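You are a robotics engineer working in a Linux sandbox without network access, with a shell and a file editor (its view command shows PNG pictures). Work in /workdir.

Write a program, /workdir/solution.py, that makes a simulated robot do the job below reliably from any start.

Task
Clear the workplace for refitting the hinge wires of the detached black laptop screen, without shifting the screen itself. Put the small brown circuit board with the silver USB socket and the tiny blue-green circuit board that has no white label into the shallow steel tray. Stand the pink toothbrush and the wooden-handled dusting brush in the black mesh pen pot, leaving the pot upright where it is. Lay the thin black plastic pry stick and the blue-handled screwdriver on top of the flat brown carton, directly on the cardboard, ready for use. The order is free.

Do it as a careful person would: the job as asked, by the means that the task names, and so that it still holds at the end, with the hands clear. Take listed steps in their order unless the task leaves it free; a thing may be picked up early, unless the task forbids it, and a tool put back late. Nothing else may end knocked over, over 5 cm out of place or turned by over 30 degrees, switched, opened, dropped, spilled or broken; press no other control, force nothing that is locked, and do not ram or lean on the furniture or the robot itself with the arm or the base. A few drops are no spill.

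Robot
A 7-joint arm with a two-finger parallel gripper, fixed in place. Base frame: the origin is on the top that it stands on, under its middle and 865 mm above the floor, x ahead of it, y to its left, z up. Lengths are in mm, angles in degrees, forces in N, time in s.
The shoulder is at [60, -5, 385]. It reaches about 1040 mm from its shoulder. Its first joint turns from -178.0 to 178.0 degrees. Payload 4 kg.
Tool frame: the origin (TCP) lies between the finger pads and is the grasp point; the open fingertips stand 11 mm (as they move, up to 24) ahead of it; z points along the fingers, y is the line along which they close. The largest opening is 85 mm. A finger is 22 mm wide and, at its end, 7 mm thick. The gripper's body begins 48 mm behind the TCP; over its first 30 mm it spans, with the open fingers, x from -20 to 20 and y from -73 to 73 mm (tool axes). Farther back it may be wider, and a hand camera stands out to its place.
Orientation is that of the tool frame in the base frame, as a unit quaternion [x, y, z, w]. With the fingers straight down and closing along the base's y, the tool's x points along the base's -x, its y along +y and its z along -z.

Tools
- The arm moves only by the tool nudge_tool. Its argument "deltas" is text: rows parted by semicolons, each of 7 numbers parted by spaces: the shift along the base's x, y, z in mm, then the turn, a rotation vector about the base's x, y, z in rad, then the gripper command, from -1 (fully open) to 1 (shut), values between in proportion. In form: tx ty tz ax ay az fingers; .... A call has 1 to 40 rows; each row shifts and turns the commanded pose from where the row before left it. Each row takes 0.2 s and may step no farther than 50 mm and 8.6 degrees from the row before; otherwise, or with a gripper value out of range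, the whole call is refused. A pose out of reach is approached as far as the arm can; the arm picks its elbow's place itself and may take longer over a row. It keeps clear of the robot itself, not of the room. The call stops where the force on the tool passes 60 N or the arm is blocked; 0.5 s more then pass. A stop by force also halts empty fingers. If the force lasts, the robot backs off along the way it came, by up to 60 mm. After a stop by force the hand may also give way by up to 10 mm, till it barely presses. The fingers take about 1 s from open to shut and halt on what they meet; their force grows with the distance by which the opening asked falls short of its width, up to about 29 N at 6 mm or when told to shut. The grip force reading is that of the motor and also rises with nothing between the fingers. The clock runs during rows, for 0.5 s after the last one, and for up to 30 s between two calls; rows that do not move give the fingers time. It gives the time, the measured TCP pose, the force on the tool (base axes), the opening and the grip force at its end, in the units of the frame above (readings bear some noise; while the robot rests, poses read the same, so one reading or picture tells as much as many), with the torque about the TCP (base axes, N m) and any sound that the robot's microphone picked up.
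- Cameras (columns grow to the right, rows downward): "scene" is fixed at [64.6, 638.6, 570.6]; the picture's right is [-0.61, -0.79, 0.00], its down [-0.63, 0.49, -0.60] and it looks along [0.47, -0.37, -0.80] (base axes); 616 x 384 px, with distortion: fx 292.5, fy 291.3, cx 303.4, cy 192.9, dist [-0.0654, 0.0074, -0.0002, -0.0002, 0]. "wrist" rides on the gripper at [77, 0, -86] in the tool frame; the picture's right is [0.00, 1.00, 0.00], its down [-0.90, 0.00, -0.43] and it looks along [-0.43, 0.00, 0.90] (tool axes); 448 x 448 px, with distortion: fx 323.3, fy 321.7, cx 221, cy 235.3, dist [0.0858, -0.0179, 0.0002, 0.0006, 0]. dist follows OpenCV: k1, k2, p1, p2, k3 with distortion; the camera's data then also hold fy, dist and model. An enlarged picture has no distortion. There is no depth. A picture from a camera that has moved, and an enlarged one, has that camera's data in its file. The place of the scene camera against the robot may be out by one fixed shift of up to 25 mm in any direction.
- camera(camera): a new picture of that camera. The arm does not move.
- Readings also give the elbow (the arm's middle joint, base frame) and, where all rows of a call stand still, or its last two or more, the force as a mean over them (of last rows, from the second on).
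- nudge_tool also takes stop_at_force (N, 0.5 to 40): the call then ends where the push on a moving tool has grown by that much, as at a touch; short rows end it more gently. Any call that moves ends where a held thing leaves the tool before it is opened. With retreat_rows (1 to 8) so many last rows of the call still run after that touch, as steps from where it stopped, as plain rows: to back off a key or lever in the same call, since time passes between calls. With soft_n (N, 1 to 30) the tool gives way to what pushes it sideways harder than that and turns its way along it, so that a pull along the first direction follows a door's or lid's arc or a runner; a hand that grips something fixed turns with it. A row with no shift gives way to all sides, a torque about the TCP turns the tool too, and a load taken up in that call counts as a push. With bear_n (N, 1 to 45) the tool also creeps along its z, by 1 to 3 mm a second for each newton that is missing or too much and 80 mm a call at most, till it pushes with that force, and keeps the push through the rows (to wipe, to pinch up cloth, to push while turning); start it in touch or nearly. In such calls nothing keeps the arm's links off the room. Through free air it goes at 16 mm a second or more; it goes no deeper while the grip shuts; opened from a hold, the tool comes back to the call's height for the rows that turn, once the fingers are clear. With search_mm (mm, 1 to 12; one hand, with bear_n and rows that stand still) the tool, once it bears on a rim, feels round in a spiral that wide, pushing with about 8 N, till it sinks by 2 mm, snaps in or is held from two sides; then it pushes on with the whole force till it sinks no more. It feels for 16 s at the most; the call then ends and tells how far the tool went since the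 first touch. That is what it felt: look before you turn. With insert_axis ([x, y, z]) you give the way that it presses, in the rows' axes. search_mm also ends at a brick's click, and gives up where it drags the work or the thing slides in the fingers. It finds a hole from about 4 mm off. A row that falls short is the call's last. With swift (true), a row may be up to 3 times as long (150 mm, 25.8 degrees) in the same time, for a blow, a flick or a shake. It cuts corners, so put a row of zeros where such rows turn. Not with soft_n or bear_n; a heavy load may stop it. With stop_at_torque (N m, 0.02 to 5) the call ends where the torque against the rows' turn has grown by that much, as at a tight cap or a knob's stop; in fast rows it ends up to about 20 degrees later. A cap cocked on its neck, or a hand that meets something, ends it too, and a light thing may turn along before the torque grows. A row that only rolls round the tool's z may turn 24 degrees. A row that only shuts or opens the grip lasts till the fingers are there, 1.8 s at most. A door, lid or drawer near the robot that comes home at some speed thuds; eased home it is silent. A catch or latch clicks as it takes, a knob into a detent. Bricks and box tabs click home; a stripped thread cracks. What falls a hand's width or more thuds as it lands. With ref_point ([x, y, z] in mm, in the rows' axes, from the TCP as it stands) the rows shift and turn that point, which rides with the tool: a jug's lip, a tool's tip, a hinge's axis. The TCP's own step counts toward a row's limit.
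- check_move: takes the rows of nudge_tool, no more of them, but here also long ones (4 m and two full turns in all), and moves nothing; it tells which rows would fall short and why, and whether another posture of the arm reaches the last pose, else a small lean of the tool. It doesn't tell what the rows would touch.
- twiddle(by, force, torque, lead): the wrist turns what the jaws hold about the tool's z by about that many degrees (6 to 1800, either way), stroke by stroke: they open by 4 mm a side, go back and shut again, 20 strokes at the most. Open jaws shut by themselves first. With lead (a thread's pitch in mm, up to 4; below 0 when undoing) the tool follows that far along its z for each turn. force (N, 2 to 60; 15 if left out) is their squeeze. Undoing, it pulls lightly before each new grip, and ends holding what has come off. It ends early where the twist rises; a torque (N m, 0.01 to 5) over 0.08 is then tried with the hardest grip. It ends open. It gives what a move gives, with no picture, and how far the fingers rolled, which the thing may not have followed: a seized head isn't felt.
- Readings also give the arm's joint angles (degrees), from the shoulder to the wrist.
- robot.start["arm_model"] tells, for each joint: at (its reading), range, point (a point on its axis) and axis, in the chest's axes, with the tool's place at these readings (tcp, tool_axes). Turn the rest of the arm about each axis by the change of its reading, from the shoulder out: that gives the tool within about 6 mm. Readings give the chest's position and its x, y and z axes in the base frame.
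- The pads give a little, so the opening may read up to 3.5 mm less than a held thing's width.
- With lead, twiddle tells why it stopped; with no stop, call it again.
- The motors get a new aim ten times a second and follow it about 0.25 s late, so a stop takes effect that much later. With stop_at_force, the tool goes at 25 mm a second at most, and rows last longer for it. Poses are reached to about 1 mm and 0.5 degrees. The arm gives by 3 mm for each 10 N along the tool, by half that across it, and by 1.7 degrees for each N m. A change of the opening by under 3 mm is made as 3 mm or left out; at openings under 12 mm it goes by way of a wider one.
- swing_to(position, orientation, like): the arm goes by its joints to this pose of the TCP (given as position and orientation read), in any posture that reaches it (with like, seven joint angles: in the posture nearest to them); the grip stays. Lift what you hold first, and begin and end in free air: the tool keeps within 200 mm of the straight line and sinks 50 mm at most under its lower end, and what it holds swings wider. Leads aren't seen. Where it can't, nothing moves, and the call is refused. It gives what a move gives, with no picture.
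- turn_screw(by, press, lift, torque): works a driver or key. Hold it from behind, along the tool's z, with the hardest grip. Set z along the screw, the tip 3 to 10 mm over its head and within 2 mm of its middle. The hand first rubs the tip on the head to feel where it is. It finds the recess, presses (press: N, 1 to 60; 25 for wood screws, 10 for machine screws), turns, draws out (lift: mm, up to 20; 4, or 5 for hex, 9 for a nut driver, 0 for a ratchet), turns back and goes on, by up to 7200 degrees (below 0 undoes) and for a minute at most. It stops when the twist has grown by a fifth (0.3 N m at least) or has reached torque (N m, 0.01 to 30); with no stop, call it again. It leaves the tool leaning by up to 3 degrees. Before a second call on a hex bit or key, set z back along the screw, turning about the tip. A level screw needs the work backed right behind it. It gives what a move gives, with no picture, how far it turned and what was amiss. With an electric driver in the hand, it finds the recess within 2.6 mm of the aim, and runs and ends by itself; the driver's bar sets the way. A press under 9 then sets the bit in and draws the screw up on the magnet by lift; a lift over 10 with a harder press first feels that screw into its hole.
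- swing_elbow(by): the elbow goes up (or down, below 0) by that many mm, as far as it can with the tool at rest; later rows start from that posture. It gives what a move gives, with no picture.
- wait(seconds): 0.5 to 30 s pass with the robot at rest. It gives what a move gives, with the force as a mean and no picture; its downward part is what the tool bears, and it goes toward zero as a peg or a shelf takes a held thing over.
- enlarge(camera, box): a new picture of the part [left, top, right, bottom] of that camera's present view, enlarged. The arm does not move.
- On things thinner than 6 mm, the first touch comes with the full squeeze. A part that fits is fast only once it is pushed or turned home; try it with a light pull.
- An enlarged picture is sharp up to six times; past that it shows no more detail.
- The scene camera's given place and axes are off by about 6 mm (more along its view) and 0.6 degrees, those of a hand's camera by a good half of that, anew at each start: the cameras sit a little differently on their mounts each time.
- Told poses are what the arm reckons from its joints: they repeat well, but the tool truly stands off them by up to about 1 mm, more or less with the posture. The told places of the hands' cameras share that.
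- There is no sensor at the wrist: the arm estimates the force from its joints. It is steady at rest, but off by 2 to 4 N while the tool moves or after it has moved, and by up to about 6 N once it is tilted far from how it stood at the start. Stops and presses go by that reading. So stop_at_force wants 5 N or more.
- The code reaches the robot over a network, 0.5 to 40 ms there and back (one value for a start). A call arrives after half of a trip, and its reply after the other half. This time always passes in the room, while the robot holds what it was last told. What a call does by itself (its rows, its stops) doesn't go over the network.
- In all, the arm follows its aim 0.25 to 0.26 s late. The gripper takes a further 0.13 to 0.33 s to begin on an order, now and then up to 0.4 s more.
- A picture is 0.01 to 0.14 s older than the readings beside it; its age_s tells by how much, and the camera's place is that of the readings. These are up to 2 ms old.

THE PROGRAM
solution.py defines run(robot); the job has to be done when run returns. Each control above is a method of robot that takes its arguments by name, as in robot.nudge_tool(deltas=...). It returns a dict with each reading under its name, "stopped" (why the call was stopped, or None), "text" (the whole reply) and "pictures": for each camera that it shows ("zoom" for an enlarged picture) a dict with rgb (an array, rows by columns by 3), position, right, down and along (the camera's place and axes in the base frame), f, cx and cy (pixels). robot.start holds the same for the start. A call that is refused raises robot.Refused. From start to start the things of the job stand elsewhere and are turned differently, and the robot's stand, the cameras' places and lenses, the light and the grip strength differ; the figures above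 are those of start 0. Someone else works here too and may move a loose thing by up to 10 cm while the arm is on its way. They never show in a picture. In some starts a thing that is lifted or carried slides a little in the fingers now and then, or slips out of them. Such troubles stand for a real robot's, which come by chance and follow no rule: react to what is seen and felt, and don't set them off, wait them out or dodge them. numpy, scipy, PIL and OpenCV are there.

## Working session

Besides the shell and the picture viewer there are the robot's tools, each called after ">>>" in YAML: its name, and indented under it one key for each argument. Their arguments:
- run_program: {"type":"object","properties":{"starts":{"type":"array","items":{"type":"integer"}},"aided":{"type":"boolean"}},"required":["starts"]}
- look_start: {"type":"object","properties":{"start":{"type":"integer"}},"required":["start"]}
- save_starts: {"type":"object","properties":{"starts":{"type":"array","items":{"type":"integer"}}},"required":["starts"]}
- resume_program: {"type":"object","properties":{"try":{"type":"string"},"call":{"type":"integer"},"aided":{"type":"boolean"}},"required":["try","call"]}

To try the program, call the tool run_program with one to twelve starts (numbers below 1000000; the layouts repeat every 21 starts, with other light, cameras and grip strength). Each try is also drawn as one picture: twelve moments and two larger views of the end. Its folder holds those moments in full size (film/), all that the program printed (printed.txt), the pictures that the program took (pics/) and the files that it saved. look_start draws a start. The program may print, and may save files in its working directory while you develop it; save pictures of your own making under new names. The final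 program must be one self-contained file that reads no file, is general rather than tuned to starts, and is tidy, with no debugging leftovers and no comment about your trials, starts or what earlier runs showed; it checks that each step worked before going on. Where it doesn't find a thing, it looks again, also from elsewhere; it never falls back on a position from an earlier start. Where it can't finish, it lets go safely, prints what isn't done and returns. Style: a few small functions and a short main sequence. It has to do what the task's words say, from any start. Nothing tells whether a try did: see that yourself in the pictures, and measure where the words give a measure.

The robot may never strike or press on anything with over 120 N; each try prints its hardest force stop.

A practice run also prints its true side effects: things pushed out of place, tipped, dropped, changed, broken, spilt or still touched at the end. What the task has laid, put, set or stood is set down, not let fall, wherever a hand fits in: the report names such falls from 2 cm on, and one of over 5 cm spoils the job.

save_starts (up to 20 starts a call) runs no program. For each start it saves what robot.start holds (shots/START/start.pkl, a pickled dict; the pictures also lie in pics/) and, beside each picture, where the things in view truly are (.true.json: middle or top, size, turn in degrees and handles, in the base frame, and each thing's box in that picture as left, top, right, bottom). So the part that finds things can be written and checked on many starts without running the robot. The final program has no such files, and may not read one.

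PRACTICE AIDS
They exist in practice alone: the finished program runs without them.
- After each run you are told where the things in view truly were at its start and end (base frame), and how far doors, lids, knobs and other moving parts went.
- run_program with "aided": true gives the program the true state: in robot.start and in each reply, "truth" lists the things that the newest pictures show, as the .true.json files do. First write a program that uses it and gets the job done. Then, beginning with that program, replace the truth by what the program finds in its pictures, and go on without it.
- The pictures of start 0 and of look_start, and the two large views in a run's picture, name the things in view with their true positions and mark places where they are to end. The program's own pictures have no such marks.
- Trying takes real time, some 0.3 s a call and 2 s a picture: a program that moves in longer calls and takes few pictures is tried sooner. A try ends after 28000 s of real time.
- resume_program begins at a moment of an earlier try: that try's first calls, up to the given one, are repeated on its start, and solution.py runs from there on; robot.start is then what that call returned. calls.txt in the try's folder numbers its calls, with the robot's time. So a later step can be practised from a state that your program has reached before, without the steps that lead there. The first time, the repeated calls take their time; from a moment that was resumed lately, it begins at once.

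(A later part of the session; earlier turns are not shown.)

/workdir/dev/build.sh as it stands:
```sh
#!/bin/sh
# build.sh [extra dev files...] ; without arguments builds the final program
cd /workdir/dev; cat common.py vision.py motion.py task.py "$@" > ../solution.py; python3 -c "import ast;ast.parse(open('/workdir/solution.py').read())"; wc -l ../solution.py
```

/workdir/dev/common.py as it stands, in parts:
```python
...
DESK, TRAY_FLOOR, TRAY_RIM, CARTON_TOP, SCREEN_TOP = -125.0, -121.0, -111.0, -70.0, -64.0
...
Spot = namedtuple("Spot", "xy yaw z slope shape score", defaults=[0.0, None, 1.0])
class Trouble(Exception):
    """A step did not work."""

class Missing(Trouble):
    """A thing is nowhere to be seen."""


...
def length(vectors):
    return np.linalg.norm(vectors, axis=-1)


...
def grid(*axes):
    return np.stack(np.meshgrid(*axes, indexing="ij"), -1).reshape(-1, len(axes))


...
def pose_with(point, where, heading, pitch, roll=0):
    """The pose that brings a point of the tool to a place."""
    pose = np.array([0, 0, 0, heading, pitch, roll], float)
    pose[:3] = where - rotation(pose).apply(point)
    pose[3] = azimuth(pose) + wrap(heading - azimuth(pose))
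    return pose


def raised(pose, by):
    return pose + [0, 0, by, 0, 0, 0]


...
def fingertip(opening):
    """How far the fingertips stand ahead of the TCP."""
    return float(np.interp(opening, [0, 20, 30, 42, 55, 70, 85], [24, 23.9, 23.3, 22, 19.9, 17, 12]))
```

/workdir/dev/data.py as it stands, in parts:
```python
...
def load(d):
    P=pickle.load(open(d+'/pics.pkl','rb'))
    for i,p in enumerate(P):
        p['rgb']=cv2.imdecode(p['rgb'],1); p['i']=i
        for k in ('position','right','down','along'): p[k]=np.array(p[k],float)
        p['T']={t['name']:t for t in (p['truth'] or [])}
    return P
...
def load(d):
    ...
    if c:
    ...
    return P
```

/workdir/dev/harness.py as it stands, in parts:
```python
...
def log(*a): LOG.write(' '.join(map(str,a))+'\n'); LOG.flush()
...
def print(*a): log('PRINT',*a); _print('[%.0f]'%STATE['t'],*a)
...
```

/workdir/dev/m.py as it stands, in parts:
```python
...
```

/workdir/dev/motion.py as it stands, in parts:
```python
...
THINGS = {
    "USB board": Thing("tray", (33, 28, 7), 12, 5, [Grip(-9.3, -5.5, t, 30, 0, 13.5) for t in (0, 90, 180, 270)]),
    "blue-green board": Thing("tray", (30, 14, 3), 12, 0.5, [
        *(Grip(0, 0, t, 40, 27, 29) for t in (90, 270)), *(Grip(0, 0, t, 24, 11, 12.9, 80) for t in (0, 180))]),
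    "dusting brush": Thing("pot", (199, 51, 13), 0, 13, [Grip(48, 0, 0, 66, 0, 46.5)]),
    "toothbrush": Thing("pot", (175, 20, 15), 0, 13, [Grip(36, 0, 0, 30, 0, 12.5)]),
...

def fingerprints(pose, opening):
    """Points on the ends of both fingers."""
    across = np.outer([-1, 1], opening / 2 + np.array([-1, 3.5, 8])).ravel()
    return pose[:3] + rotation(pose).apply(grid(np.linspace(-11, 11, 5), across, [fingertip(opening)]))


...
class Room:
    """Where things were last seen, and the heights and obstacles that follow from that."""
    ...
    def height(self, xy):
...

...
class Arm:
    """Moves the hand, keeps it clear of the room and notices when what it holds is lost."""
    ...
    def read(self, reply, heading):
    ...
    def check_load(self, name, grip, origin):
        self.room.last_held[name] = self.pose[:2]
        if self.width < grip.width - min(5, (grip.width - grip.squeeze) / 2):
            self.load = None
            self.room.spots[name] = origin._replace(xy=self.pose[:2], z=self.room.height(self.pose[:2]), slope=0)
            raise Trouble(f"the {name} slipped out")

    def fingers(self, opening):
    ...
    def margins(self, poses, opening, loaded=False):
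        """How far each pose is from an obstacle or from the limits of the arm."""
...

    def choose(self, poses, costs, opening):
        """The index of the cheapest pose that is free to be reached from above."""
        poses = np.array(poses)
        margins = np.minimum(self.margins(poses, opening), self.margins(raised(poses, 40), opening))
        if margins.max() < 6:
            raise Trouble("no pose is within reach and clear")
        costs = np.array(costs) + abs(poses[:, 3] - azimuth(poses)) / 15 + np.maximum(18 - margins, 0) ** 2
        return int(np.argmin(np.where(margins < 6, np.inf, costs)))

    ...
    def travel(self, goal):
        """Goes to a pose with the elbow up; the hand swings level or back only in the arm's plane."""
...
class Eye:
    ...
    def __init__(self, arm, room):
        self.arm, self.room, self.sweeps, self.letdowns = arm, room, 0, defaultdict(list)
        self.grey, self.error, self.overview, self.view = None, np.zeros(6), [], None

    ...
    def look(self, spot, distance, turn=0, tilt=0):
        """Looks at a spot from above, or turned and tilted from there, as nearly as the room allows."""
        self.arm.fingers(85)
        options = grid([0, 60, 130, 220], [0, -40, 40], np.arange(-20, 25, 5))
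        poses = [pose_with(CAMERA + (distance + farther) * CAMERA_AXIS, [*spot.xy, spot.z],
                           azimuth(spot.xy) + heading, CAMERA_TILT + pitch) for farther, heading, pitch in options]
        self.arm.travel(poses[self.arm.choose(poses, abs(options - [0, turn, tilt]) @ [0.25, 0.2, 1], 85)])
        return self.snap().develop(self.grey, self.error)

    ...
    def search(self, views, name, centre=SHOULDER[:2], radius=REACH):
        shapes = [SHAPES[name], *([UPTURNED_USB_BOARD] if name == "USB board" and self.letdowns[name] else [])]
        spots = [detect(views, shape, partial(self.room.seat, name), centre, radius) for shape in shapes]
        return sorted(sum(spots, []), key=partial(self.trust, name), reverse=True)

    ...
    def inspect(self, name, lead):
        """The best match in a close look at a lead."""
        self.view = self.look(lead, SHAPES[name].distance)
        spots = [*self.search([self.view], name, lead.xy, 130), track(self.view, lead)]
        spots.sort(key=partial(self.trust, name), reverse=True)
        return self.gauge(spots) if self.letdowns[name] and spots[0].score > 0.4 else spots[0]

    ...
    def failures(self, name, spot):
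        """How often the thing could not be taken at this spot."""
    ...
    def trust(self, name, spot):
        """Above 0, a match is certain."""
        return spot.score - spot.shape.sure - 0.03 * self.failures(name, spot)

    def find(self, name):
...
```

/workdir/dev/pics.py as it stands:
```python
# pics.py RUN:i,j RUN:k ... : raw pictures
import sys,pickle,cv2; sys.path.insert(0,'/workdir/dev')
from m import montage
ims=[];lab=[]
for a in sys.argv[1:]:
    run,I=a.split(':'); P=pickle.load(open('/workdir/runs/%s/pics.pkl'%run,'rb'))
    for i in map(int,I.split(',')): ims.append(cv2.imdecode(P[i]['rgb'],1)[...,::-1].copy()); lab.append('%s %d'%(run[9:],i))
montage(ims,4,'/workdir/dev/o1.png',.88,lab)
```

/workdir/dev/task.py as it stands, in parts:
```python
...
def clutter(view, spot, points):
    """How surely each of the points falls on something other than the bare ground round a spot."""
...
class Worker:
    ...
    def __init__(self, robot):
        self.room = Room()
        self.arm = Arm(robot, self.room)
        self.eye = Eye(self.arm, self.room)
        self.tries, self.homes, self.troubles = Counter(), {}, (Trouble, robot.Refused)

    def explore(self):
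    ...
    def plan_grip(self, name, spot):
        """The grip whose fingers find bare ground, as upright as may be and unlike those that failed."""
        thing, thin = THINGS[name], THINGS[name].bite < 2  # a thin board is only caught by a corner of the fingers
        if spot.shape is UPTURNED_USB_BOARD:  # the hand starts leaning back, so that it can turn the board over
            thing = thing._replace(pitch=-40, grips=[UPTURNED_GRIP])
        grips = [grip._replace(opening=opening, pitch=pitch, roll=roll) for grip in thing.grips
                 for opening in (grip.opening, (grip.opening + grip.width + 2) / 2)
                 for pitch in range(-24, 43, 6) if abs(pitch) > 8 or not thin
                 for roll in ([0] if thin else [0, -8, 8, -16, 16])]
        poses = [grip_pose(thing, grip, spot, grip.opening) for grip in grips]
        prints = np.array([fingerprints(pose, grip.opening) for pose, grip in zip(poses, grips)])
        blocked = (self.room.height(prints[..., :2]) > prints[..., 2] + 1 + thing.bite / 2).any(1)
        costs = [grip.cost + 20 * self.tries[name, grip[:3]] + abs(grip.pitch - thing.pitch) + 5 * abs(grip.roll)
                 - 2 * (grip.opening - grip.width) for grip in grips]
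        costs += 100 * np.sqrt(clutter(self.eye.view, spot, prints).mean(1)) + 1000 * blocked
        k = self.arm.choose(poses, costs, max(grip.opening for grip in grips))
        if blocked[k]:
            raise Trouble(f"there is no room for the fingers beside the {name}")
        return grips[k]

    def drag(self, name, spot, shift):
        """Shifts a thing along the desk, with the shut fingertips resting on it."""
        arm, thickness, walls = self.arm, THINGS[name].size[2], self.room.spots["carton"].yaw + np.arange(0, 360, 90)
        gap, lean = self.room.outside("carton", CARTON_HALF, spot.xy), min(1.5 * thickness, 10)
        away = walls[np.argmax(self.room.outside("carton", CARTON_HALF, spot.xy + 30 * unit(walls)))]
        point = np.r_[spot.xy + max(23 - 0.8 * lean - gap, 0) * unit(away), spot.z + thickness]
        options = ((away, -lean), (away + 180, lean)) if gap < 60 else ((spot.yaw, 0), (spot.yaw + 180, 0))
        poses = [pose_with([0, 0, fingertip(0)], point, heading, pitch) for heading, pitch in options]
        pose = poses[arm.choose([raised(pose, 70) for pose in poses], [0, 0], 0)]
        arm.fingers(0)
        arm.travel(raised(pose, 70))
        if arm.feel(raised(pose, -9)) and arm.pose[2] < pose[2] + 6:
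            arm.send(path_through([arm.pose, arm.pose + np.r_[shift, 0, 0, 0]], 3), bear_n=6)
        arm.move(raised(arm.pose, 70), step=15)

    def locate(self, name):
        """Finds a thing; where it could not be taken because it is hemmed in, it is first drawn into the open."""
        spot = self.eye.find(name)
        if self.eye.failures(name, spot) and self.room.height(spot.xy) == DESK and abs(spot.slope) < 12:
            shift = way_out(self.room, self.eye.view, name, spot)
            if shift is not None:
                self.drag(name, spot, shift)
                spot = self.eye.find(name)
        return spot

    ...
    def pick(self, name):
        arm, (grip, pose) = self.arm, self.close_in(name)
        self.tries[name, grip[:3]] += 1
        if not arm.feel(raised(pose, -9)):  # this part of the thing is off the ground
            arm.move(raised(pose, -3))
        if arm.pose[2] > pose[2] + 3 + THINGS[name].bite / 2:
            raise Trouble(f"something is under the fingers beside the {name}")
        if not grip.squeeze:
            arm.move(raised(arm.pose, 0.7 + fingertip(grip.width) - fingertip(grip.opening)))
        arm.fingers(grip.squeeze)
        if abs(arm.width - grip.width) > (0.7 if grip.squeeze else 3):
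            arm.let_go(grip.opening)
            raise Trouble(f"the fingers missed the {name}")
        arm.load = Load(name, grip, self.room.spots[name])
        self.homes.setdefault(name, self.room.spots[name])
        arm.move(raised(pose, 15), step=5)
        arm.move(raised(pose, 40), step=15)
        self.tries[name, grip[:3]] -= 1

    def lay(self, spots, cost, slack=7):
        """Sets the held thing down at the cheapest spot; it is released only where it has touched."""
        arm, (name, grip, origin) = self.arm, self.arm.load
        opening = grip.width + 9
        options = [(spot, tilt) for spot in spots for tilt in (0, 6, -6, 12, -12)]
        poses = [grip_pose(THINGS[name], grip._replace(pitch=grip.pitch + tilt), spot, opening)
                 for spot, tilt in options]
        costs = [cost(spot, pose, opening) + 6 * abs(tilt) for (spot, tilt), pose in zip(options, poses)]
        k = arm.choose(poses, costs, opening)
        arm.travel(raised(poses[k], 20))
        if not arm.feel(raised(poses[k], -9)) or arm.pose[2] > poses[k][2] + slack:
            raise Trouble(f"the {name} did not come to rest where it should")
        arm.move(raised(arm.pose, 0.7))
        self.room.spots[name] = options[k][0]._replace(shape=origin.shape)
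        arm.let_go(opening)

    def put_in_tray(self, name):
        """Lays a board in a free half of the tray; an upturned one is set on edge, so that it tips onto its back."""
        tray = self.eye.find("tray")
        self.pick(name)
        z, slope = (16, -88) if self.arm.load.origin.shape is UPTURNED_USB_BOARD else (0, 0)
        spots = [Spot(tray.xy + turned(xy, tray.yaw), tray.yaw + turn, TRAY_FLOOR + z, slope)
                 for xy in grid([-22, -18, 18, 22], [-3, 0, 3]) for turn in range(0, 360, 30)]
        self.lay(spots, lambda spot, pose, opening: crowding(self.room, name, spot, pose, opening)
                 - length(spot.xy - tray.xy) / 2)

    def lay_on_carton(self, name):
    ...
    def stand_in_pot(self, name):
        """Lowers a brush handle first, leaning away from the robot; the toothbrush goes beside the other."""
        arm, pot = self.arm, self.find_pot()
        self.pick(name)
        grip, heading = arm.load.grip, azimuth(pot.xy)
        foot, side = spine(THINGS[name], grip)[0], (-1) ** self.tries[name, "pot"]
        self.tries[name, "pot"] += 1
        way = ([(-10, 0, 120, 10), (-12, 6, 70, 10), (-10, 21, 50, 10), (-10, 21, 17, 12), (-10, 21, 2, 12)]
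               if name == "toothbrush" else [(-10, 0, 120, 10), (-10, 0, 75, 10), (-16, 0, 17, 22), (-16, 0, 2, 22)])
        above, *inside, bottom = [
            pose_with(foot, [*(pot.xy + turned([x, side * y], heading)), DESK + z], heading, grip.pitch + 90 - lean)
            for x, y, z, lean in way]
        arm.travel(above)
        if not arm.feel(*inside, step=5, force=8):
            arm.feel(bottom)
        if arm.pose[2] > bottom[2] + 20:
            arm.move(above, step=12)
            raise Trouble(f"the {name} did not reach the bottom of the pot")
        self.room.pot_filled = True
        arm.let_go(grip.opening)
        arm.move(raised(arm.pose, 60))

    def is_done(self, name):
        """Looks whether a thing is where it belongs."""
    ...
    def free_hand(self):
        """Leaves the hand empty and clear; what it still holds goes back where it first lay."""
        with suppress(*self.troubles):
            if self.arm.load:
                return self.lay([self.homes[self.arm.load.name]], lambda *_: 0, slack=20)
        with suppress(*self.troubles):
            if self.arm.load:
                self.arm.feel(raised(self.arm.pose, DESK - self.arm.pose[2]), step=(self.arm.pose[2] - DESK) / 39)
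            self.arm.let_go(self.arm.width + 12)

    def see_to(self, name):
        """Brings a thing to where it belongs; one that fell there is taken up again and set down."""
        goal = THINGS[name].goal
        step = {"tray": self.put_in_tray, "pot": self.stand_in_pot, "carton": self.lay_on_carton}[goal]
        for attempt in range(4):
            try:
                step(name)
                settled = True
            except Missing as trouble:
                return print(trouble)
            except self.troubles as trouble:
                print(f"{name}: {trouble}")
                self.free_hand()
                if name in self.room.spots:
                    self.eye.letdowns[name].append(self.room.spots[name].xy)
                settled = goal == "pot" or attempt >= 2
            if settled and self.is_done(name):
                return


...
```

```bash
cd /workdir; L=runs/030_start85/log.txt; n=$(grep -n 'slipped' $L | head -1 | cut -d: -f1); sed -n "$((n-4)),$((n))p" $L | cut -c1-200;  grep -n '' $L | awk -F: -v n=$n '$1>n' | grep -v '^[0-9]*:    [0-9]\|track\|^[0-9]*:tri' | cut -c1-110 | grep -v 'search.*n1 ' | head -52; L=runs/030_start88/log.txt; n=$(grep -n 'slipped' $L | head -1 | cut -d: -f1); sed -n "$((n-4)),$((n))p" $L | cut -c1-200; grep gauge $L | head -1;  L=runs/024_start70/log.txt; grep -B4 '^! .*slipped' $L | cut -c1-190
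```

```text
    136.6 [471, 473, -7, 116, 12, 0] w 29.1 5.5 q [30, 74, -29, 67, 26, 41, 58]   rel [-10, 0, 22] yaw -90 tilt 1
pick blue-green board 
    138.9 [471, 474, -6, 116, 12, 0] w 29.1 5.5 q [41, 70, -6, 68, -10, 39, 81]   rel [-10, 0, 22] yaw -90 tilt 1
    143.8 [220, 602, -77, -27, 12, 0] w 27.2 0.1 q [99, 89, 51, 54, -50, 59, -87] stopped in row 21: the held thing left the t  rel [-34, -68, 41] yaw -74 tilt 175
! lay  Trouble('the blue-green board slipped out')
113:PRINT blue-green board: the blue-green board slipped out
116:free_hand  
122:find tray 0.90 err [1.2 1.5] 0.1
129:gauge  blue-green board flat 0.87 -> 0.87 z -125 slope 0 err [0.5 0.1] -2.5 true z -124.0 tilt 175
130:find blue-green board 0.87 err [0.5 0.1] -2.5
131:plan_grip blue-green board (0.0, 0.0, 270.0, 40.0, 27.0, 29.0, 0.0, 12.0, 0.0)
136:still_there blue-green board True err [-0.6 -0.3] 1.9
139:still_there blue-green board True err [-0.6 -0.3] 1.9
142:feel True 9.1 above end
146:! pick blue-green board Trouble('the fingers missed the blue-green board')
147:PRINT blue-green board: the fingers missed the blue-green board
150:free_hand  
156:find tray 0.93 err [1.2 1.4] -0.0
163:gauge  blue-green board flat 0.89 -> 0.89 z -125 slope 0 err [ 1.1 -0.3] -1.2 true z -124.0 tilt 175
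180:survey  
181:search  blue-green board n11 pic45 0.70@[272, 751] 0.69@[273, 751]
188:gauge  blue-green board flat 0.91 -> 0.91 z -125 slope 0 err [ 0.8 -0.4] 0.0 true z -124.0 tilt 175
189:find blue-green board 0.91 err [ 0.8 -0.4] 0.0
193:feel True 8.3 above end
196:drag blue-green board gap 178 shift [43, -12] moved [43, -8]
204:gauge  blue-green board flat 0.74 -> 0.74 z -125 slope 0 err [ 0.4 -0.4] -1.3 true z -124.0 tilt 175
222:survey  
223:search  blue-green board n11 pic62 0.70@[273, 751] 0.70@[273, 751]
231:gauge  blue-green board flat 0.74 -> 0.74 z -125 slope 0 err [ 0.1 -0.6] -0.7 true z -124.0 tilt 175
239:gauge  blue-green board flat 0.74 -> 0.74 z -125 slope 0 err [ 0.3 -0.5] -1.3 true z -124.0 tilt 175
247:gauge  blue-green board flat 0.74 -> 0.74 z -125 slope 0 err [ 0.2 -0.5] 0.6 true z -124.0 tilt 175
254:gauge  blue-green board flat 0.65 -> 0.65 z -125 slope 0 err [-37.4  40.1] -73.8 true z -124.0 tilt 175
272:survey  
273:search  blue-green board n11 pic85 0.69@[326, 702] 0.69@[273, 751]
281:gauge  blue-green board flat 0.74 -> 0.74 z -125 slope 0 err [ 0.5 -0.4] 0.6 true z -124.0 tilt 175
289:gauge  blue-green board flat 0.74 -> 0.74 z -125 slope 0 err [ 0.4 -0.5] -0.7 true z -124.0 tilt 175
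297:gauge  blue-green board flat 0.74 -> 0.74 z -125 slope 0 err [ 0.3 -0.8] -1.3 true z -124.0 tilt 175
304:gauge  blue-green board flat 0.46 -> 0.46 z -125 slope 0 err [-36.3  43.4] 86.5 true z -124.0 tilt 175
312:gauge  blue-green board flat 0.74 -> 0.74 z -125 slope 0 err [ 0.6 -0.3] -0.7 true z -124.0 tilt 175
313:find blue-green board 0.74 err [ 0.6 -0.3] -0.7
314:plan_grip blue-green board (0.0, 0.0, 270.0, 40.0, 27.0, 29.0, 0.0, 12.0, 0.0)
318:still_there blue-green board True err [-0.1 -1.1] 1.2
321:still_there blue-green board True err [-0.1 -1.1] 1.2
324:feel True 10.0 above end
328:! pick blue-green board Trouble('the fingers missed the blue-green board')
329:PRINT blue-green board: the fingers missed the blue-green board
332:free_hand  
338:find tray 0.92 err [1.2 1.1] -0.0
345:gauge  blue-green board flat 0.89 -> 0.89 z -125 slope 0 err [0.6 0.2] -1.3 true z -124.0 tilt 175
346:find blue-green board 0.89 err [0.6 0.2] -1.3
347:is_done blue-green board False
352:find tray 0.91 err [0.9 1.6] -0.0
359:gauge  blue-green board flat 0.89 -> 0.89 z -125 slope 0 err [ 0.7 -0.1] -1.3 true z -124.0 tilt 175
373:survey  
374:search  blue-green board n11 pic121 0.71@[274, 753] 0.71@[274, 753]
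382:gauge  blue-green board flat 0.93 -> 0.93 z -125 slope 0 err [ 0.6 -0.1] -0.3 true z -124.0 tilt 175
383:find blue-green board 0.93 err [ 0.6 -0.1] -0.3
    249.2 [744, 137, -86, 46, 6, 0] w 5.9 20.2 q [9, 86, -2, 41, -2, 48, 38]   rel [0, -1, 24] yaw 0 tilt 0
    250.1 [743, 136, -60, 46, 6, 0] w 5.9 20.2 q [9, 83, -2, 44, -2, 48, 38]   rel [0, 0, 24] yaw 0 tilt 0
pick pry stick 
    253.5 [646, 2, -24, -45, 6, 0] w 0.0 15.5 q [13, 69, 20, 79, -26, 32, -30] stopped in row 15: the held thing left the t  rel [-6, -17, 44] yaw 10 tilt 0
! lay  Trouble('the pry stick slipped out')
gauge  pry stick flat 0.95 -> 0.95 z -70 slope 0 err [ 1.5 -1.9] 0.1 true z -68.0 tilt 0
    125.9 [682, 2, -32, -130, 12, 0] w 29.2 5.3 q [11, 80, 18, 48, -11, 62, -130]   rel [-9, 1, 23] yaw 89 tilt 0
    126.8 [682, 2, -6, -130, 12, 0] w 29.2 5.6 q [11, 78, 19, 49, -11, 64, -130]   rel [-10, 0, 23] yaw 89 tilt 0
pick blue-green board 
    128.6 [661, 61, -6, -109, 12, 0] w 26.0 0.0 q [18, 73, 16, 60, -6, 54, -117] stopped in row 4: the held thing left the to  rel [13, -22, 67] yaw 96 tilt 0
! lay  Trouble('the blue-green board slipped out')
--
    152.1 [673, 24, -45, -103, 12, 0] w 39.9 0.4 q [21, 80, 31, 59, -26, 51, -98] stopped in row 7: the force on the tool chan 
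feel True 9.7 above end
    153.2 [672, 25, -44, -103, 12, 0] w 28.3 2.3 q [21, 79, 31, 60, -26, 51, -98]  
    154.1 [672, 25, -34, -103, 12, 0] w 26.9 0.0 q [21, 78, 32, 60, -26, 52, -98] stopped in row 3: the held thing left the to  rel [-9, 0, 33] yaw 97 tilt 0
! pick blue-green board Trouble('the blue-green board slipped out')
--
    304.1 [708, 173, -60, 46, 6, 0] w 6.1 20.5 q [6, 81, -20, 53, 24, 44, 21]   rel [0, 0, 25] yaw -0 tilt 0
pick pry stick 
    305.2 [708, 173, -60, 46, 6, 0] w 5.7 21.3 q [7, 81, -16, 53, 17, 43, 24]   rel [-1, 0, 25] yaw -0 tilt 0
    307.1 [576, 83, -14, 24, 6, 0] w 0.0 18.3 q [4, 62, -6, 96, 13, 17, 6] stopped in row 7: the held thing left the to  rel [94, -23, 91] yaw 15 tilt 22
! lay  Trouble('the pry stick slipped out')
```

```bash
cd /workdir; L=runs/030_start85/log.txt; sed -n '140,146p;322,328p' $L | cut -c1-190;  grep -n '' $L | sed -n '383,470p' | grep -v 'track\|^[0-9]*:tri\|search' | grep -A16 plan_grip | cut -c1-170 | head -40; python3 dev/pics.py 030_start85:31,33,34,50
```

```text
    171.8 [234, 674, -89, -9, 12, 0] w 40.3 0.1 q [85, 92, 22, 29, -11, 60, -90]  
    173.8 [234, 673, -101, -9, 12, 0] w 40.3 0.0 q [85, 94, 22, 27, -11, 61, -90] stopped in row 8: the force on the tool chan 
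feel True 9.1 above end
    174.9 [234, 673, -100, -9, 12, 0] w 30.1 7.8 q [85, 94, 22, 28, -11, 60, -90]  
    176.1 [234, 673, -101, -9, 12, 0] w 40.0 0.1 q [85, 94, 22, 27, -11, 60, -90]  
    177.7 [220, 674, -17, -9, 12, 0] w 40.0 0.0 q [88, 83, 21, 38, -10, 61, -89]  
! pick blue-green board Trouble('the fingers missed the blue-green board')
    436.8 [275, 664, -88, -9, 12, 0] w 39.7 0.1 q [82, 92, 22, 30, -12, 59, -85]  
    438.7 [275, 665, -100, -9, 12, 0] w 39.7 0.0 q [82, 93, 22, 29, -12, 58, -86] stopped in row 7: the force on the tool chan 
feel True 10.0 above end
    440.1 [275, 666, -99, -9, 12, 0] w 26.9 1.0 q [82, 93, 22, 29, -12, 58, -86]  
    441.6 [274, 664, -100, -9, 12, 0] w 40.0 0.1 q [82, 93, 22, 28, -11, 59, -86]  
    443.2 [261, 666, -17, -9, 12, 0] w 40.0 0.1 q [85, 83, 22, 38, -11, 60, -85]  
! pick blue-green board Trouble('the fingers missed the blue-green board')
384:plan_grip blue-green board (0.0, 0.0, 90.0, 40.0, 27.0, 29.0, 0.0, -12.0, 0.0)
385:    516.3 [270, 663, -30, 112, 5, 0] w 40.0 0.1 q [68, 81, -9, 44, 6, 52, 40]  
386:    519.4 [274, 663, -66, 170, -12, 0] w 40.0 0.1 q [75, 89, -8, 32, 23, 60, 83]  
388:still_there blue-green board True err [-0.1  1.4] -4.7
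389:    520.4 [276, 662, -87, 166, -12, 0] w 40.0 0.1 q [76, 93, -8, 26, 22, 64, 80]  
391:still_there blue-green board True err [0.9 0.8] -4.7
392:    521.2 [276, 661, -89, 165, -12, 0] w 40.0 0.1 q [76, 93, -8, 26, 22, 63, 80]  
393:    523.1 [276, 663, -101, 165, -12, 0] w 40.0 0.3 q [76, 95, -7, 24, 22, 63, 79] stopped in row 7: the force on the tool chan 
394:feel True 9.4 above end
395:    524.2 [276, 662, -100, 165, -12, 0] w 29.1 7.2 q [76, 94, -7, 25, 22, 62, 79]  
396:    525.3 [276, 662, -87, 166, -12, 0] w 28.8 6.9 q [76, 92, -8, 27, 22, 62, 80]   rel [11, 0, 22] yaw 93 tilt 175
397:    526.4 [275, 661, -61, 165, -12, 0] w 29.1 6.1 q [75, 89, -8, 30, 22, 62, 79]   rel [11, 0, 22] yaw 93 tilt 175
398:pick blue-green board 
399:    528.6 [218, 601, -78, 153, -12, 0] w 29.1 6.2 q [79, 82, -5, 53, 21, 51, 59]   rel [11, 0, 23] yaw 93 tilt 175
400:    531.0 [219, 601, -96, 153, -12, 0] w 29.1 6.4 q [79, 84, -5, 51, 21, 50, 59] stopped in row 9: the force on the tool chan  rel [11, -1, 22] yaw 93 tilt 175
401:feel True 9.8 above end
402:    531.7 [219, 600, -95, 153, -12, 0] w 28.8 5.9 q [79, 84, -5, 52, 21, 50, 59]   rel [12, 0, 22] yaw 93 tilt 175
--
430:plan_grip dusting brush (48.0, 0.0, 0.0, 66.0, 0.0, 46.5, 0.0, 6.0, 0.0)
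431:    559.5 [450, 245, 98, 33, 25, 0] w 66.6 0.1 q [35, 43, 4, 129, 9, -18, -9]  
432:    562.3 [482, 308, -16, 82, 6, 0] w 65.9 0.1 q [20, 65, -21, 93, 37, 23, 19]  
434:still_there dusting brush True err [1.2 1.7] 0.0
435:    563.2 [482, 310, -37, 82, 6, 0] w 66.6 0.1 q [22, 68, -20, 92, 37, 22, 18]  
437:still_there dusting brush True err [0.6 1.3] 0.0
438:    564.1 [482, 308, -38, 82, 6, 0] w 66.6 0.0 q [21, 68, -20, 92, 38, 22, 19]  
439:    566.1 [483, 308, -52, 82, 6, 0] w 66.6 0.1 q [22, 69, -19, 91, 38, 21, 18] stopped in row 7: the force on the tool chan 
440:feel True 8.1 above end
441:    566.9 [483, 308, -48, 82, 6, 0] w 66.6 0.0 q [22, 69, -19, 92, 38, 21, 18]  
442:    568.7 [483, 308, -48, 82, 6, 0] w 46.4 42.3 q [21, 69, -19, 92, 38, 21, 18]  
443:    569.8 [482, 309, -37, 82, 6, 0] w 46.4 42.4 q [22, 68, -19, 92, 38, 22, 18]   rel [-48, 2, 11] yaw 0 tilt 1
444:    570.7 [482, 309, -11, 82, 6, 0] w 46.4 42.4 q [20, 65, -22, 93, 37, 25, 20]   rel [-49, 1, 11] yaw -0 tilt 0
445:pick dusting brush 
446:    572.8 [482, 308, -11, 82, 6, 0] w 46.4 43.0 q [30, 62, -6, 93, 1, 21, 49]   rel [-48, 1, 11] yaw -0 tilt 0
447:    576.7 [311, 797, 141, 73, 35, 0] w 46.4 42.5 q [75, 66, 7, 54, -13, 25, 9]   rel [-48, 1, 11] yaw -1 tilt 30
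448:    579.4 [311, 798, 141, 73, 86, 0] w 46.4 42.9 q [65, 82, -13, 78, 6, -65, 11]   rel [-48, 1, 12] yaw -2 tilt 81
```

View /workdir/dev/o1.png

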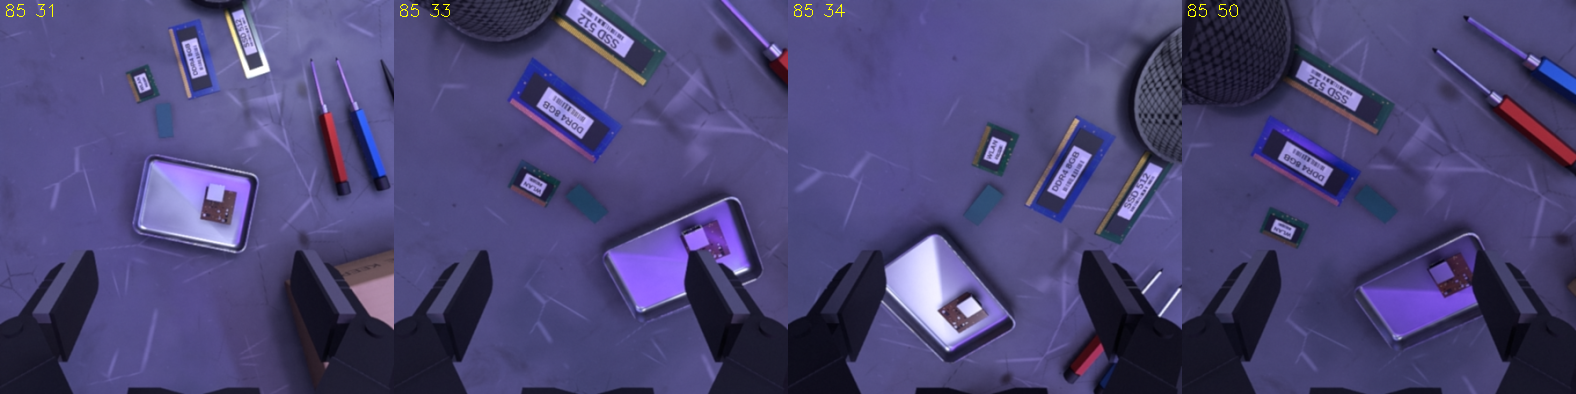

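```bash
cd /workdir; cat > dev/route.py <<'E'
import pickle,sys,numpy as np
src=''.join(open('/workdir/dev/%s.py'%f).read() for f in('common','vision','motion','task')); exec(src)
P=pickle.load(open('/workdir/runs/030_start89/pics.pkl','rb')); p=P[43]
room=Room(); room.spots={k:Spot(*v) for k,v in p['spots'].items()}
arm=Arm.__new__(Arm); arm.room=room; arm.load=None; arm.pose=p['pose']; arm.width=85
print(p['pose'].round(), room.spots['can'])
print([(h,round(arm.margins(raised(arm.pose,h)[None],85)[0])) for h in range(0,400,25)])
E
python3 dev/route.py
```

```text
[401. 128.   3. -25.  46.   0.] Spot(xy=array([448.,  85.]), yaw=np.float64(0.0), z=np.float64(-70.0), slope=np.float64(0.0), shape=None, score=1.0)
[(0, 17), (25, 17), (50, 17), (75, 10), (100, 3), (125, -2), (150, -4), (175, -5), (200, -3), (225, 2), (250, 8), (275, 17), (300, 27), (325, 39), (350, 53), (375, 68)]
```

```bash
cd /workdir; cat > dev/feels.py <<'E'
import glob,re,collections,numpy as np,sys
D=collections.defaultdict(list)
for f in sorted(glob.glob('/workdir/runs/0[2-9]*/log.txt')):
    L=open(f).read().splitlines(); name=None
    for l in L:
        m=re.match(r'plan_grip (.*) \(',l)
        if m: name=m.group(1)
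        elif l.startswith('feel') and name:
            D[name].append((float(l.split()[2]),f.split('/')[-2])); name=None
for k,v in D.items():
    a=np.array([x for x,_ in v]); print(k,len(a),np.percentile(a,[5,50,90]).round(1),[(x,r[:3]+r[9:]) for x,r in v if x>11.5])
E
python3 dev/feels.py; grep -h '^plan_grip screwdriver\|^plan_grip pry' runs/030*/log.txt runs/024*/log.txt | sort | uniq -c | sort -rn | head -12
```

```text
USB board 81 [ 5.5  9.4 10.3] [(15.4, '02254'), (19.0, '02254'), (12.7, '02359'), (17.6, '02580'), (17.7, '02580')]
blue-green board 72 [ 8.7  9.1 10.1] [(16.0, '02254'), (16.0, '02254'), (15.7, '02357'), (13.9, '02579'), (13.5, '02579')]
dusting brush 56 [1.4 8.3 8.9] [(13.4, '02357')]
toothbrush 77 [-0.2  8.9 12.2] [(14.2, '02358'), (20.6, '02580'), (20.6, '02580'), (20.5, '02580'), (20.9, '02580'), (20.8, '02580'), (20.6, '02580'), (20.6, '02580')]
pry stick 70 [ 7.8  9.3 10.2] [(18.3, '02580'), (14.0, '03094')]
screwdriver 75 [ 8.8  9.4 19.5] [(13.4, '02248'), (20.2, '02356'), (19.8, '02356'), (20.3, '02356'), (20.3, '02356'), (18.5, '02470'), (23.9, '02470'), (20.6, '02580'), (20.5, '02580'), (20.3, '02580'), (19.1, '02580'), (17.7, '02580'), (11.8, '02581'), (14.6, '02683')]
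     14 plan_grip pry stick (0.0, 0.0, 0.0, 20.0, 0.0, 6.0, 0.0, 6.0, 0.0)
     10 plan_grip screwdriver (-18.0, 0.0, 0.0, 25.0, 0.0, 10.5, 0.0, 6.0, 0.0)
      9 plan_grip screwdriver (-32.0, 0.0, 0.0, 25.0, 0.0, 10.5, 3.5, 6.0, 0.0)
      6 plan_grip screwdriver (-5.0, 0.0, 0.0, 25.0, 0.0, 10.5, 3.25, 6.0, 0.0)
      5 plan_grip pry stick (18.0, 0.0, 180.0, 20.0, 0.0, 6.0, 4.5, 0.0, 0.0)
      5 plan_grip pry stick (-18.0, 0.0, 0.0, 20.0, 0.0, 6.0, 4.5, 6.0, 0.0)
      2 plan_grip pry stick (0.0, 0.0, 0.0, 20.0, 0.0, 6.0, 0.0, 12.0, 0.0)
      1 plan_grip screwdriver (-18.0, 0.0, 180.0, 25.0, 0.0, 10.5, 0.0, 6.0, 0.0)
      1 plan_grip pry stick (18.0, 0.0, 180.0, 20.0, 0.0, 6.0, 4.5, 12.0, 0.0)
      1 plan_grip pry stick (18.0, 0.0, 0.0, 20.0, 0.0, 6.0, 4.5, 12.0, 0.0)
      1 plan_grip pry stick (0.0, 0.0, 180.0, 20.0, 0.0, 6.0, 0.0, 6.0, 0.0)
      1 plan_grip pry stick (-36.0, 0.0, 0.0, 20.0, 0.0, 6.0, 9.0, 6.0, 0.0)
```

```bash
cd /workdir; mkdir -p dev/bak030; cp dev/{common,vision,motion,task}.py dev/bak030/; python3 - <<'E'
def sub(f,a,b):
    f='dev/'+f+'.py'; s=open(f).read(); assert s.count(a)==1,(f,a,s.count(a)); open(f,'w').write(s.replace(a,b))
sub('common','''class Missing(Trouble):
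''','''class Slipped(Trouble):
    """A thing has fallen out of the fingers."""


class Missing(Trouble):
''')
sub('motion','raise Trouble(f"the {name} slipped out")','raise Slipped(f"the {name} slipped out")')
sub('motion','''def fingerprints(pose, opening):
    """Points on the ends of both fingers."""
    across = np.outer([-1, 1], opening / 2 + np.array([-1, 3.5, 8])).ravel()
''','''def fingerprints(pose, opening):
    """Points under both fingers."""
    across = np.outer([-1, 1], opening / 2 + np.array([-1, 3.5, 8])).ravel()
''')
sub('motion','''    def choose(self, poses, costs, opening):
''','''    def choose(self, poses, costs, opening, wanted_margin=18):
''')
sub('motion','np.maximum(18 - margins, 0) ** 2','np.maximum(wanted_margin - margins, 0) ** 2')
sub('motion','''        self.arm.travel(poses[self.arm.choose(poses, abs(options - [0, turn, tilt]) @ [0.25, 0.2, 1], 85)])
''','''        costs = abs(options - [0, turn, tilt]) @ [0.25, 0.2, 1]
        self.arm.travel(poses[self.arm.choose(poses, costs, 85, wanted_margin=32)])
''')
sub('motion','''        self.arm, self.room, self.sweeps, self.letdowns = arm, room, 0, defaultdict(list)
''','''        self.arm, self.room, self.sweeps = arm, room, 0
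        self.disturbed, self.letdowns = set(), defaultdict(list)
''')
sub('motion','if name == "USB board" and self.letdowns[name] else','if name == "USB board" and name in self.disturbed else')
sub('motion','if self.letdowns[name] and spots[0].score > 0.4 else','if name in self.disturbed and spots[0].score > 0.4 else')
sub('motion','''        """Above 0, a match is certain."""
        return spot.score - spot.shape.sure - 0.03 * self.failures(name, spot)
''','''        """Above 0, a match is certain. That takes less for a board in the tray, and more where grips have failed."""
        in_tray = name in THINGS and THINGS[name].goal == "tray" and self.room.height(spot.xy) == TRAY_FLOOR
        return spot.score - spot.shape.sure + 0.08 * in_tray - 0.04 * max(self.failures(name, spot) - 1, 0)
''')
sub('task','''        self.tries, self.homes, self.troubles = Counter(), {}, (Trouble, robot.Refused)
''','''        self.failed_grips, self.pot_tries, self.homes = defaultdict(list), Counter(), {}
        self.troubles = (Trouble, robot.Refused)
''')
sub('task','''        costs = [grip.cost + 20 * self.tries[name, grip[:3]] + abs(grip.pitch - thing.pitch) + 5 * abs(grip.roll)
                 - 2 * (grip.opening - grip.width) for grip in grips]
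''','''        costs = [grip.cost + abs(grip.pitch - thing.pitch) + 5 * abs(grip.roll) - 2 * (grip.opening - grip.width)
                 + sum(20 * (old[:3] == grip[:3]) + 16 * (old.opening == grip.opening) for old in self.failed_grips[name])
                 for grip in grips]
''')
sub('task','''        options = ((away, -lean), (away + 180, lean)) if gap < 60 else ((spot.yaw, 0), (spot.yaw + 180, 0))
        poses = [pose_with([0, 0, fingertip(0)], point, heading, pitch) for heading, pitch in options]
        pose = poses[arm.choose([raised(pose, 70) for pose in poses], [0, 0], 0)]
''','''        options = [(away, -lean), (away + 180, lean)] if gap < 60 else grid([spot.yaw, spot.yaw + 180], [0, -12, 12])
        poses = [pose_with([0, 0, fingertip(0)], point, heading, pitch) for heading, pitch in options]
        pose = poses[arm.choose([raised(pose, 70) for pose in poses], [abs(pitch) for _, pitch in options], 0)]
''')
sub('task','''            if shift is not None:
                self.drag(name, spot, shift)
''','''            if shift is not None:
                with suppress(Trouble):
                    self.drag(name, spot, shift)
''')
sub('task','''        self.tries[name, grip[:3]] += 1
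''','''        self.failed_grips[name].append(grip)  # until it has held
''')
sub('task','''        self.tries[name, grip[:3]] -= 1
''','''        self.failed_grips[name].pop()
''')
sub('task','''    def lay(self, spots, cost, slack=7):
''','''    def lay(self, spots, cost, slack=20):
''')
sub('task','''                 - length(spot.xy - tray.xy) / 2)
''','''                 - length(spot.xy - tray.xy) / 2, slack=7)
''')
sub('task','lambda *_: 0, slack=20)','lambda *_: 0)')
sub('task','''(-1) ** self.tries[name, "pot"]
        self.tries[name, "pot"] += 1
''','''(-1) ** self.pot_tries[name]
        self.pot_tries[name] += 1
''')
sub('task','''                step(name)
                settled = True
''','''                step(name)
                self.eye.disturbed.discard(name)
                settled = True
''')
sub('task','''                self.free_hand()
                if name in self.room.spots:
                    self.eye.letdowns[name].append(self.room.spots[name].xy)
''','''                if name in self.room.spots and not self.arm.load and not isinstance(trouble, Slipped):
                    self.eye.letdowns[name].append(self.room.spots[name].xy)
                self.eye.disturbed.add(name)
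                self.free_hand()
''')
E
sed -n '/def see_to/,$p' dev/task.py
```

```text
    def see_to(self, name):
        """Brings a thing to where it belongs; one that fell there is taken up again and set down."""
        goal = THINGS[name].goal
        step = {"tray": self.put_in_tray, "pot": self.stand_in_pot, "carton": self.lay_on_carton}[goal]
        for attempt in range(4):
            try:
                step(name)
                self.eye.disturbed.discard(name)
                settled = True
            except Missing as trouble:
                return print(trouble)
            except self.troubles as trouble:
                print(f"{name}: {trouble}")
                if name in self.room.spots and not self.arm.load and not isinstance(trouble, Slipped):
                    self.eye.letdowns[name].append(self.room.spots[name].xy)
                self.eye.disturbed.add(name)
                self.free_hand()
                settled = goal == "pot" or attempt >= 2
            if settled and self.is_done(name):
                return


def run(robot):
    worker, left = Worker(robot), list(THINGS)
    try:
        worker.explore()
        for _ in range(2):
            for name in left:
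                worker.see_to(name)
            left = [name for name in reversed(THINGS) if not worker.is_done(name)][::-1]
            if not left:
                break
    except worker.troubles as trouble:
        print(trouble)
        worker.free_hand()
    with suppress(*worker.troubles):
        worker.arm.withdraw()
    print("Not done: " + ", ".join(f"the {name} is not in its place" for name in left) if left else "All done.")
```

```bash
cd /workdir; python3 - <<'E'
def sub(f,a,b):
    f='dev/'+f+'.py'; s=open(f).read(); assert s.count(a)==1,(f,a,s.count(a)); open(f,'w').write(s.replace(a,b))
sub('task','''                self.eye.disturbed.discard(name)
''','')
sub('task','''                self.eye.disturbed.add(name)
                self.free_hand()
''','''                self.free_hand()
''')
sub('task','''            if settled and self.is_done(name):
                return
''','''            if settled and self.is_done(name):
                return
            self.eye.disturbed.add(name)
''')
E
cat > dev/slides.py <<'E'
# how each held thing sat in the fingers, first and last reading of each carry
import glob,re,sys
for f in sorted(sum((glob.glob('/workdir/runs/%s/log.txt'%g) for g in sys.argv[1:]),[])):
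    L=open(f).read().splitlines(); name=None; R=[]; out=[]
    for l in L+['plan_grip x (']:
        m=re.match(r'plan_grip (.*) \(',l)
        if m:
            if R:
                d=max(max(abs(a-b) for a,b in zip(r[1],R[0][1])) for r in R)
                if d>2: out.append('%s %s'%(name[:6],' '.join('%.0f:%s'%(t-R[0][0],','.join(map(str,r))) for k,(t,r) in enumerate(R) if k==0 or max(abs(a-b) for a,b in zip(r,R[k-1][1]))>1)))
            name=m.group(1); R=[]
        m=re.search(r'^ +([\d.]+) .*rel \[(.*?)\]',l)
        if m: R.append((float(m.group(1)),[int(x) for x in m.group(2).split(',')]))
    if out: print(f.split('/')[-2],' | '.join(out))
E
python3 dev/slides.py '030*' '024*' '021*'
```

```text
021_start46 toothb 0:-36,0,17 8:-39,0,18
021_start47 dustin 0:-47,2,12 5:-47,1,16
021_start50 toothb 0:-35,-1,17 4:-38,0,18 14:-40,0,15
021_start51 toothb 0:-36,0,17 4:-38,0,18
024_start64 blue-g 0:-11,-1,23 8:-9,2,23 | dustin 0:-48,0,13 5:-50,1,13 8:-50,1,11 15:-49,1,10 | pry st 0:-1,-1,24 4:-1,1,23
024_start66 blue-g 0:-9,0,23 10:-12,0,22 | screwd 0:6,0,22 8:9,0,22
024_start70 blue-g 0:-9,1,23 3:13,-22,67 | pry st 0:0,0,24 4:94,-23,91
024_start73 toothb 0:-36,0,18 4:-40,0,18
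024_start75 dustin 0:-49,1,11 14:-52,1,13 | toothb 0:-35,0,17 4:-38,0,17
030_start85 blue-g 0:-10,1,23 8:-34,-68,41 | screwd 0:34,1,23 5:34,0,26
030_start87 pry st 0:1,-1,23 5:-1,0,24
030_start88 dustin 0:-47,1,12 8:-50,0,12 | toothb 0:-32,0,17 5:-36,-2,18 | pry st 0:0,-1,24 4:-6,-17,44
030_start89 USB bo 0:-8,5,23 8:-8,3,41 | blue-g 0:-11,0,22 4:-4,-8,42 | pry st 0:16,0,25 3:47,25,112
030_start92 blue-g 0:-13,1,22 7:-11,-1,22
030_start94 dustin 0:-44,1,12 5:-46,1,19 | toothb 0:-39,0,17 7:-42,0,17 14:-42,0,15 | pry st 0:-3,0,25 2:-3,-16,109 | screwd 0:6,0,21 4:5,0,27 6:6,-3,33
```

```bash
cd /workdir; python3 - <<'E'
def sub(f,a,b):
    f='dev/'+f+'.py'; s=open(f).read(); assert s.count(a)==1,(f,a,s.count(a)); open(f,'w').write(s.replace(a,b))
sub('motion','''def fingerprints(pose, opening):
    """Points under both fingers."""
    across = np.outer([-1, 1], opening / 2 + np.array([-1, 3.5, 8])).ravel()
''','''def fingerprints(pose, opening, thickness=8):
    """Points under both fingers."""
    across = np.outer([-1, 1], opening / 2 + np.linspace(-1, thickness, 3)).ravel()
''')
sub('task','''        prints = np.array([fingerprints(pose, grip.opening) for pose, grip in zip(poses, grips)])
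        blocked = (self.room.height(prints[..., :2]) > prints[..., 2] + 1 + thing.bite / 2).any(1)
        costs = [grip.cost + abs(grip.pitch - thing.pitch) + 5 * abs(grip.roll) - 2 * (grip.opening - grip.width)
                 + sum(20 * (old[:3] == grip[:3]) + 16 * (old.opening == grip.opening) for old in self.failed_grips[name])
                 for grip in grips]
        costs += 100 * np.sqrt(clutter(self.eye.view, spot, prints).mean(1)) + 1000 * blocked
''','''        tips, backs = (np.array([fingerprints(pose, grip.opening, thickness) for pose, grip in zip(poses, grips)])
                       for thickness in (8, 11))
        blocked = (self.room.height(tips[..., :2]) > tips[..., 2] + 1 + thing.bite / 2).any(1)
        costs = [grip.cost + abs(grip.pitch - thing.pitch) + 5 * abs(grip.roll) - 2 * (grip.opening - grip.width)
                 + sum(20 * (old[:3] == grip[:3]) + 16 * (old.opening == grip.opening) for old in failed)
                 for grip in grips]
        costs += 100 * np.sqrt(clutter(self.eye.view, spot, backs).mean(1)) + 1000 * blocked
''')
sub('task','''        thing, thin = THINGS[name], THINGS[name].bite < 2  # a thin board is only caught by a corner of the fingers
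''','''        thing, failed = THINGS[name], self.failed_grips[name]
        thin = thing.bite < 2  # such a board is only caught by a corner of the fingers
''')
E
awk 'length>120 {print FILENAME": "FNR": "length}' dev/common.py dev/vision.py dev/motion.py dev/task.py; dev/build.sh harness.py
cat > dev/sum.py <<'E'
# one-screen summary of dev runs: python3 dev/sum.py GLOB [all]
import sys,glob,re
for d in sorted(glob.glob('/workdir/runs/'+sys.argv[1])):
    L=open(d+'/log.txt').read().splitlines(); print('==',d.split('/')[-1],L[-1][:8]); n=0
    for i,l in enumerate(L):
        o=None
        if l.startswith(('PRINT','!','DROP','drag')) and 'All done' not in l and not l.startswith(('! pick','! lay')): o=l[:150]
        elif re.match(r'(still_there|is_done).* False',l): o=l[:100]+' | '+L[i-1][:50]
        elif 'MOVED' in l and not re.search(r'MOVED (pink|dusting).*tilt [5-8]\d',l): o=l.split()[0]+' '+l[l.index('MOVED'):][:150]
        elif l.startswith('survey') and i>30: o='resurvey'
        elif l.startswith('find') and 'err' in l:
            e=[float(x) for x in re.findall(r'-?\d+\.\d*',l[l.index('err'):])]
            if max(abs(e[0])/2,abs(e[1]))>4 or abs(e[2])>4: o=l
        if o:
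            n+=1
            if n<16 or len(sys.argv)>2: print('  ',i,o)
E
```

```text
1118 ../solution.py
```

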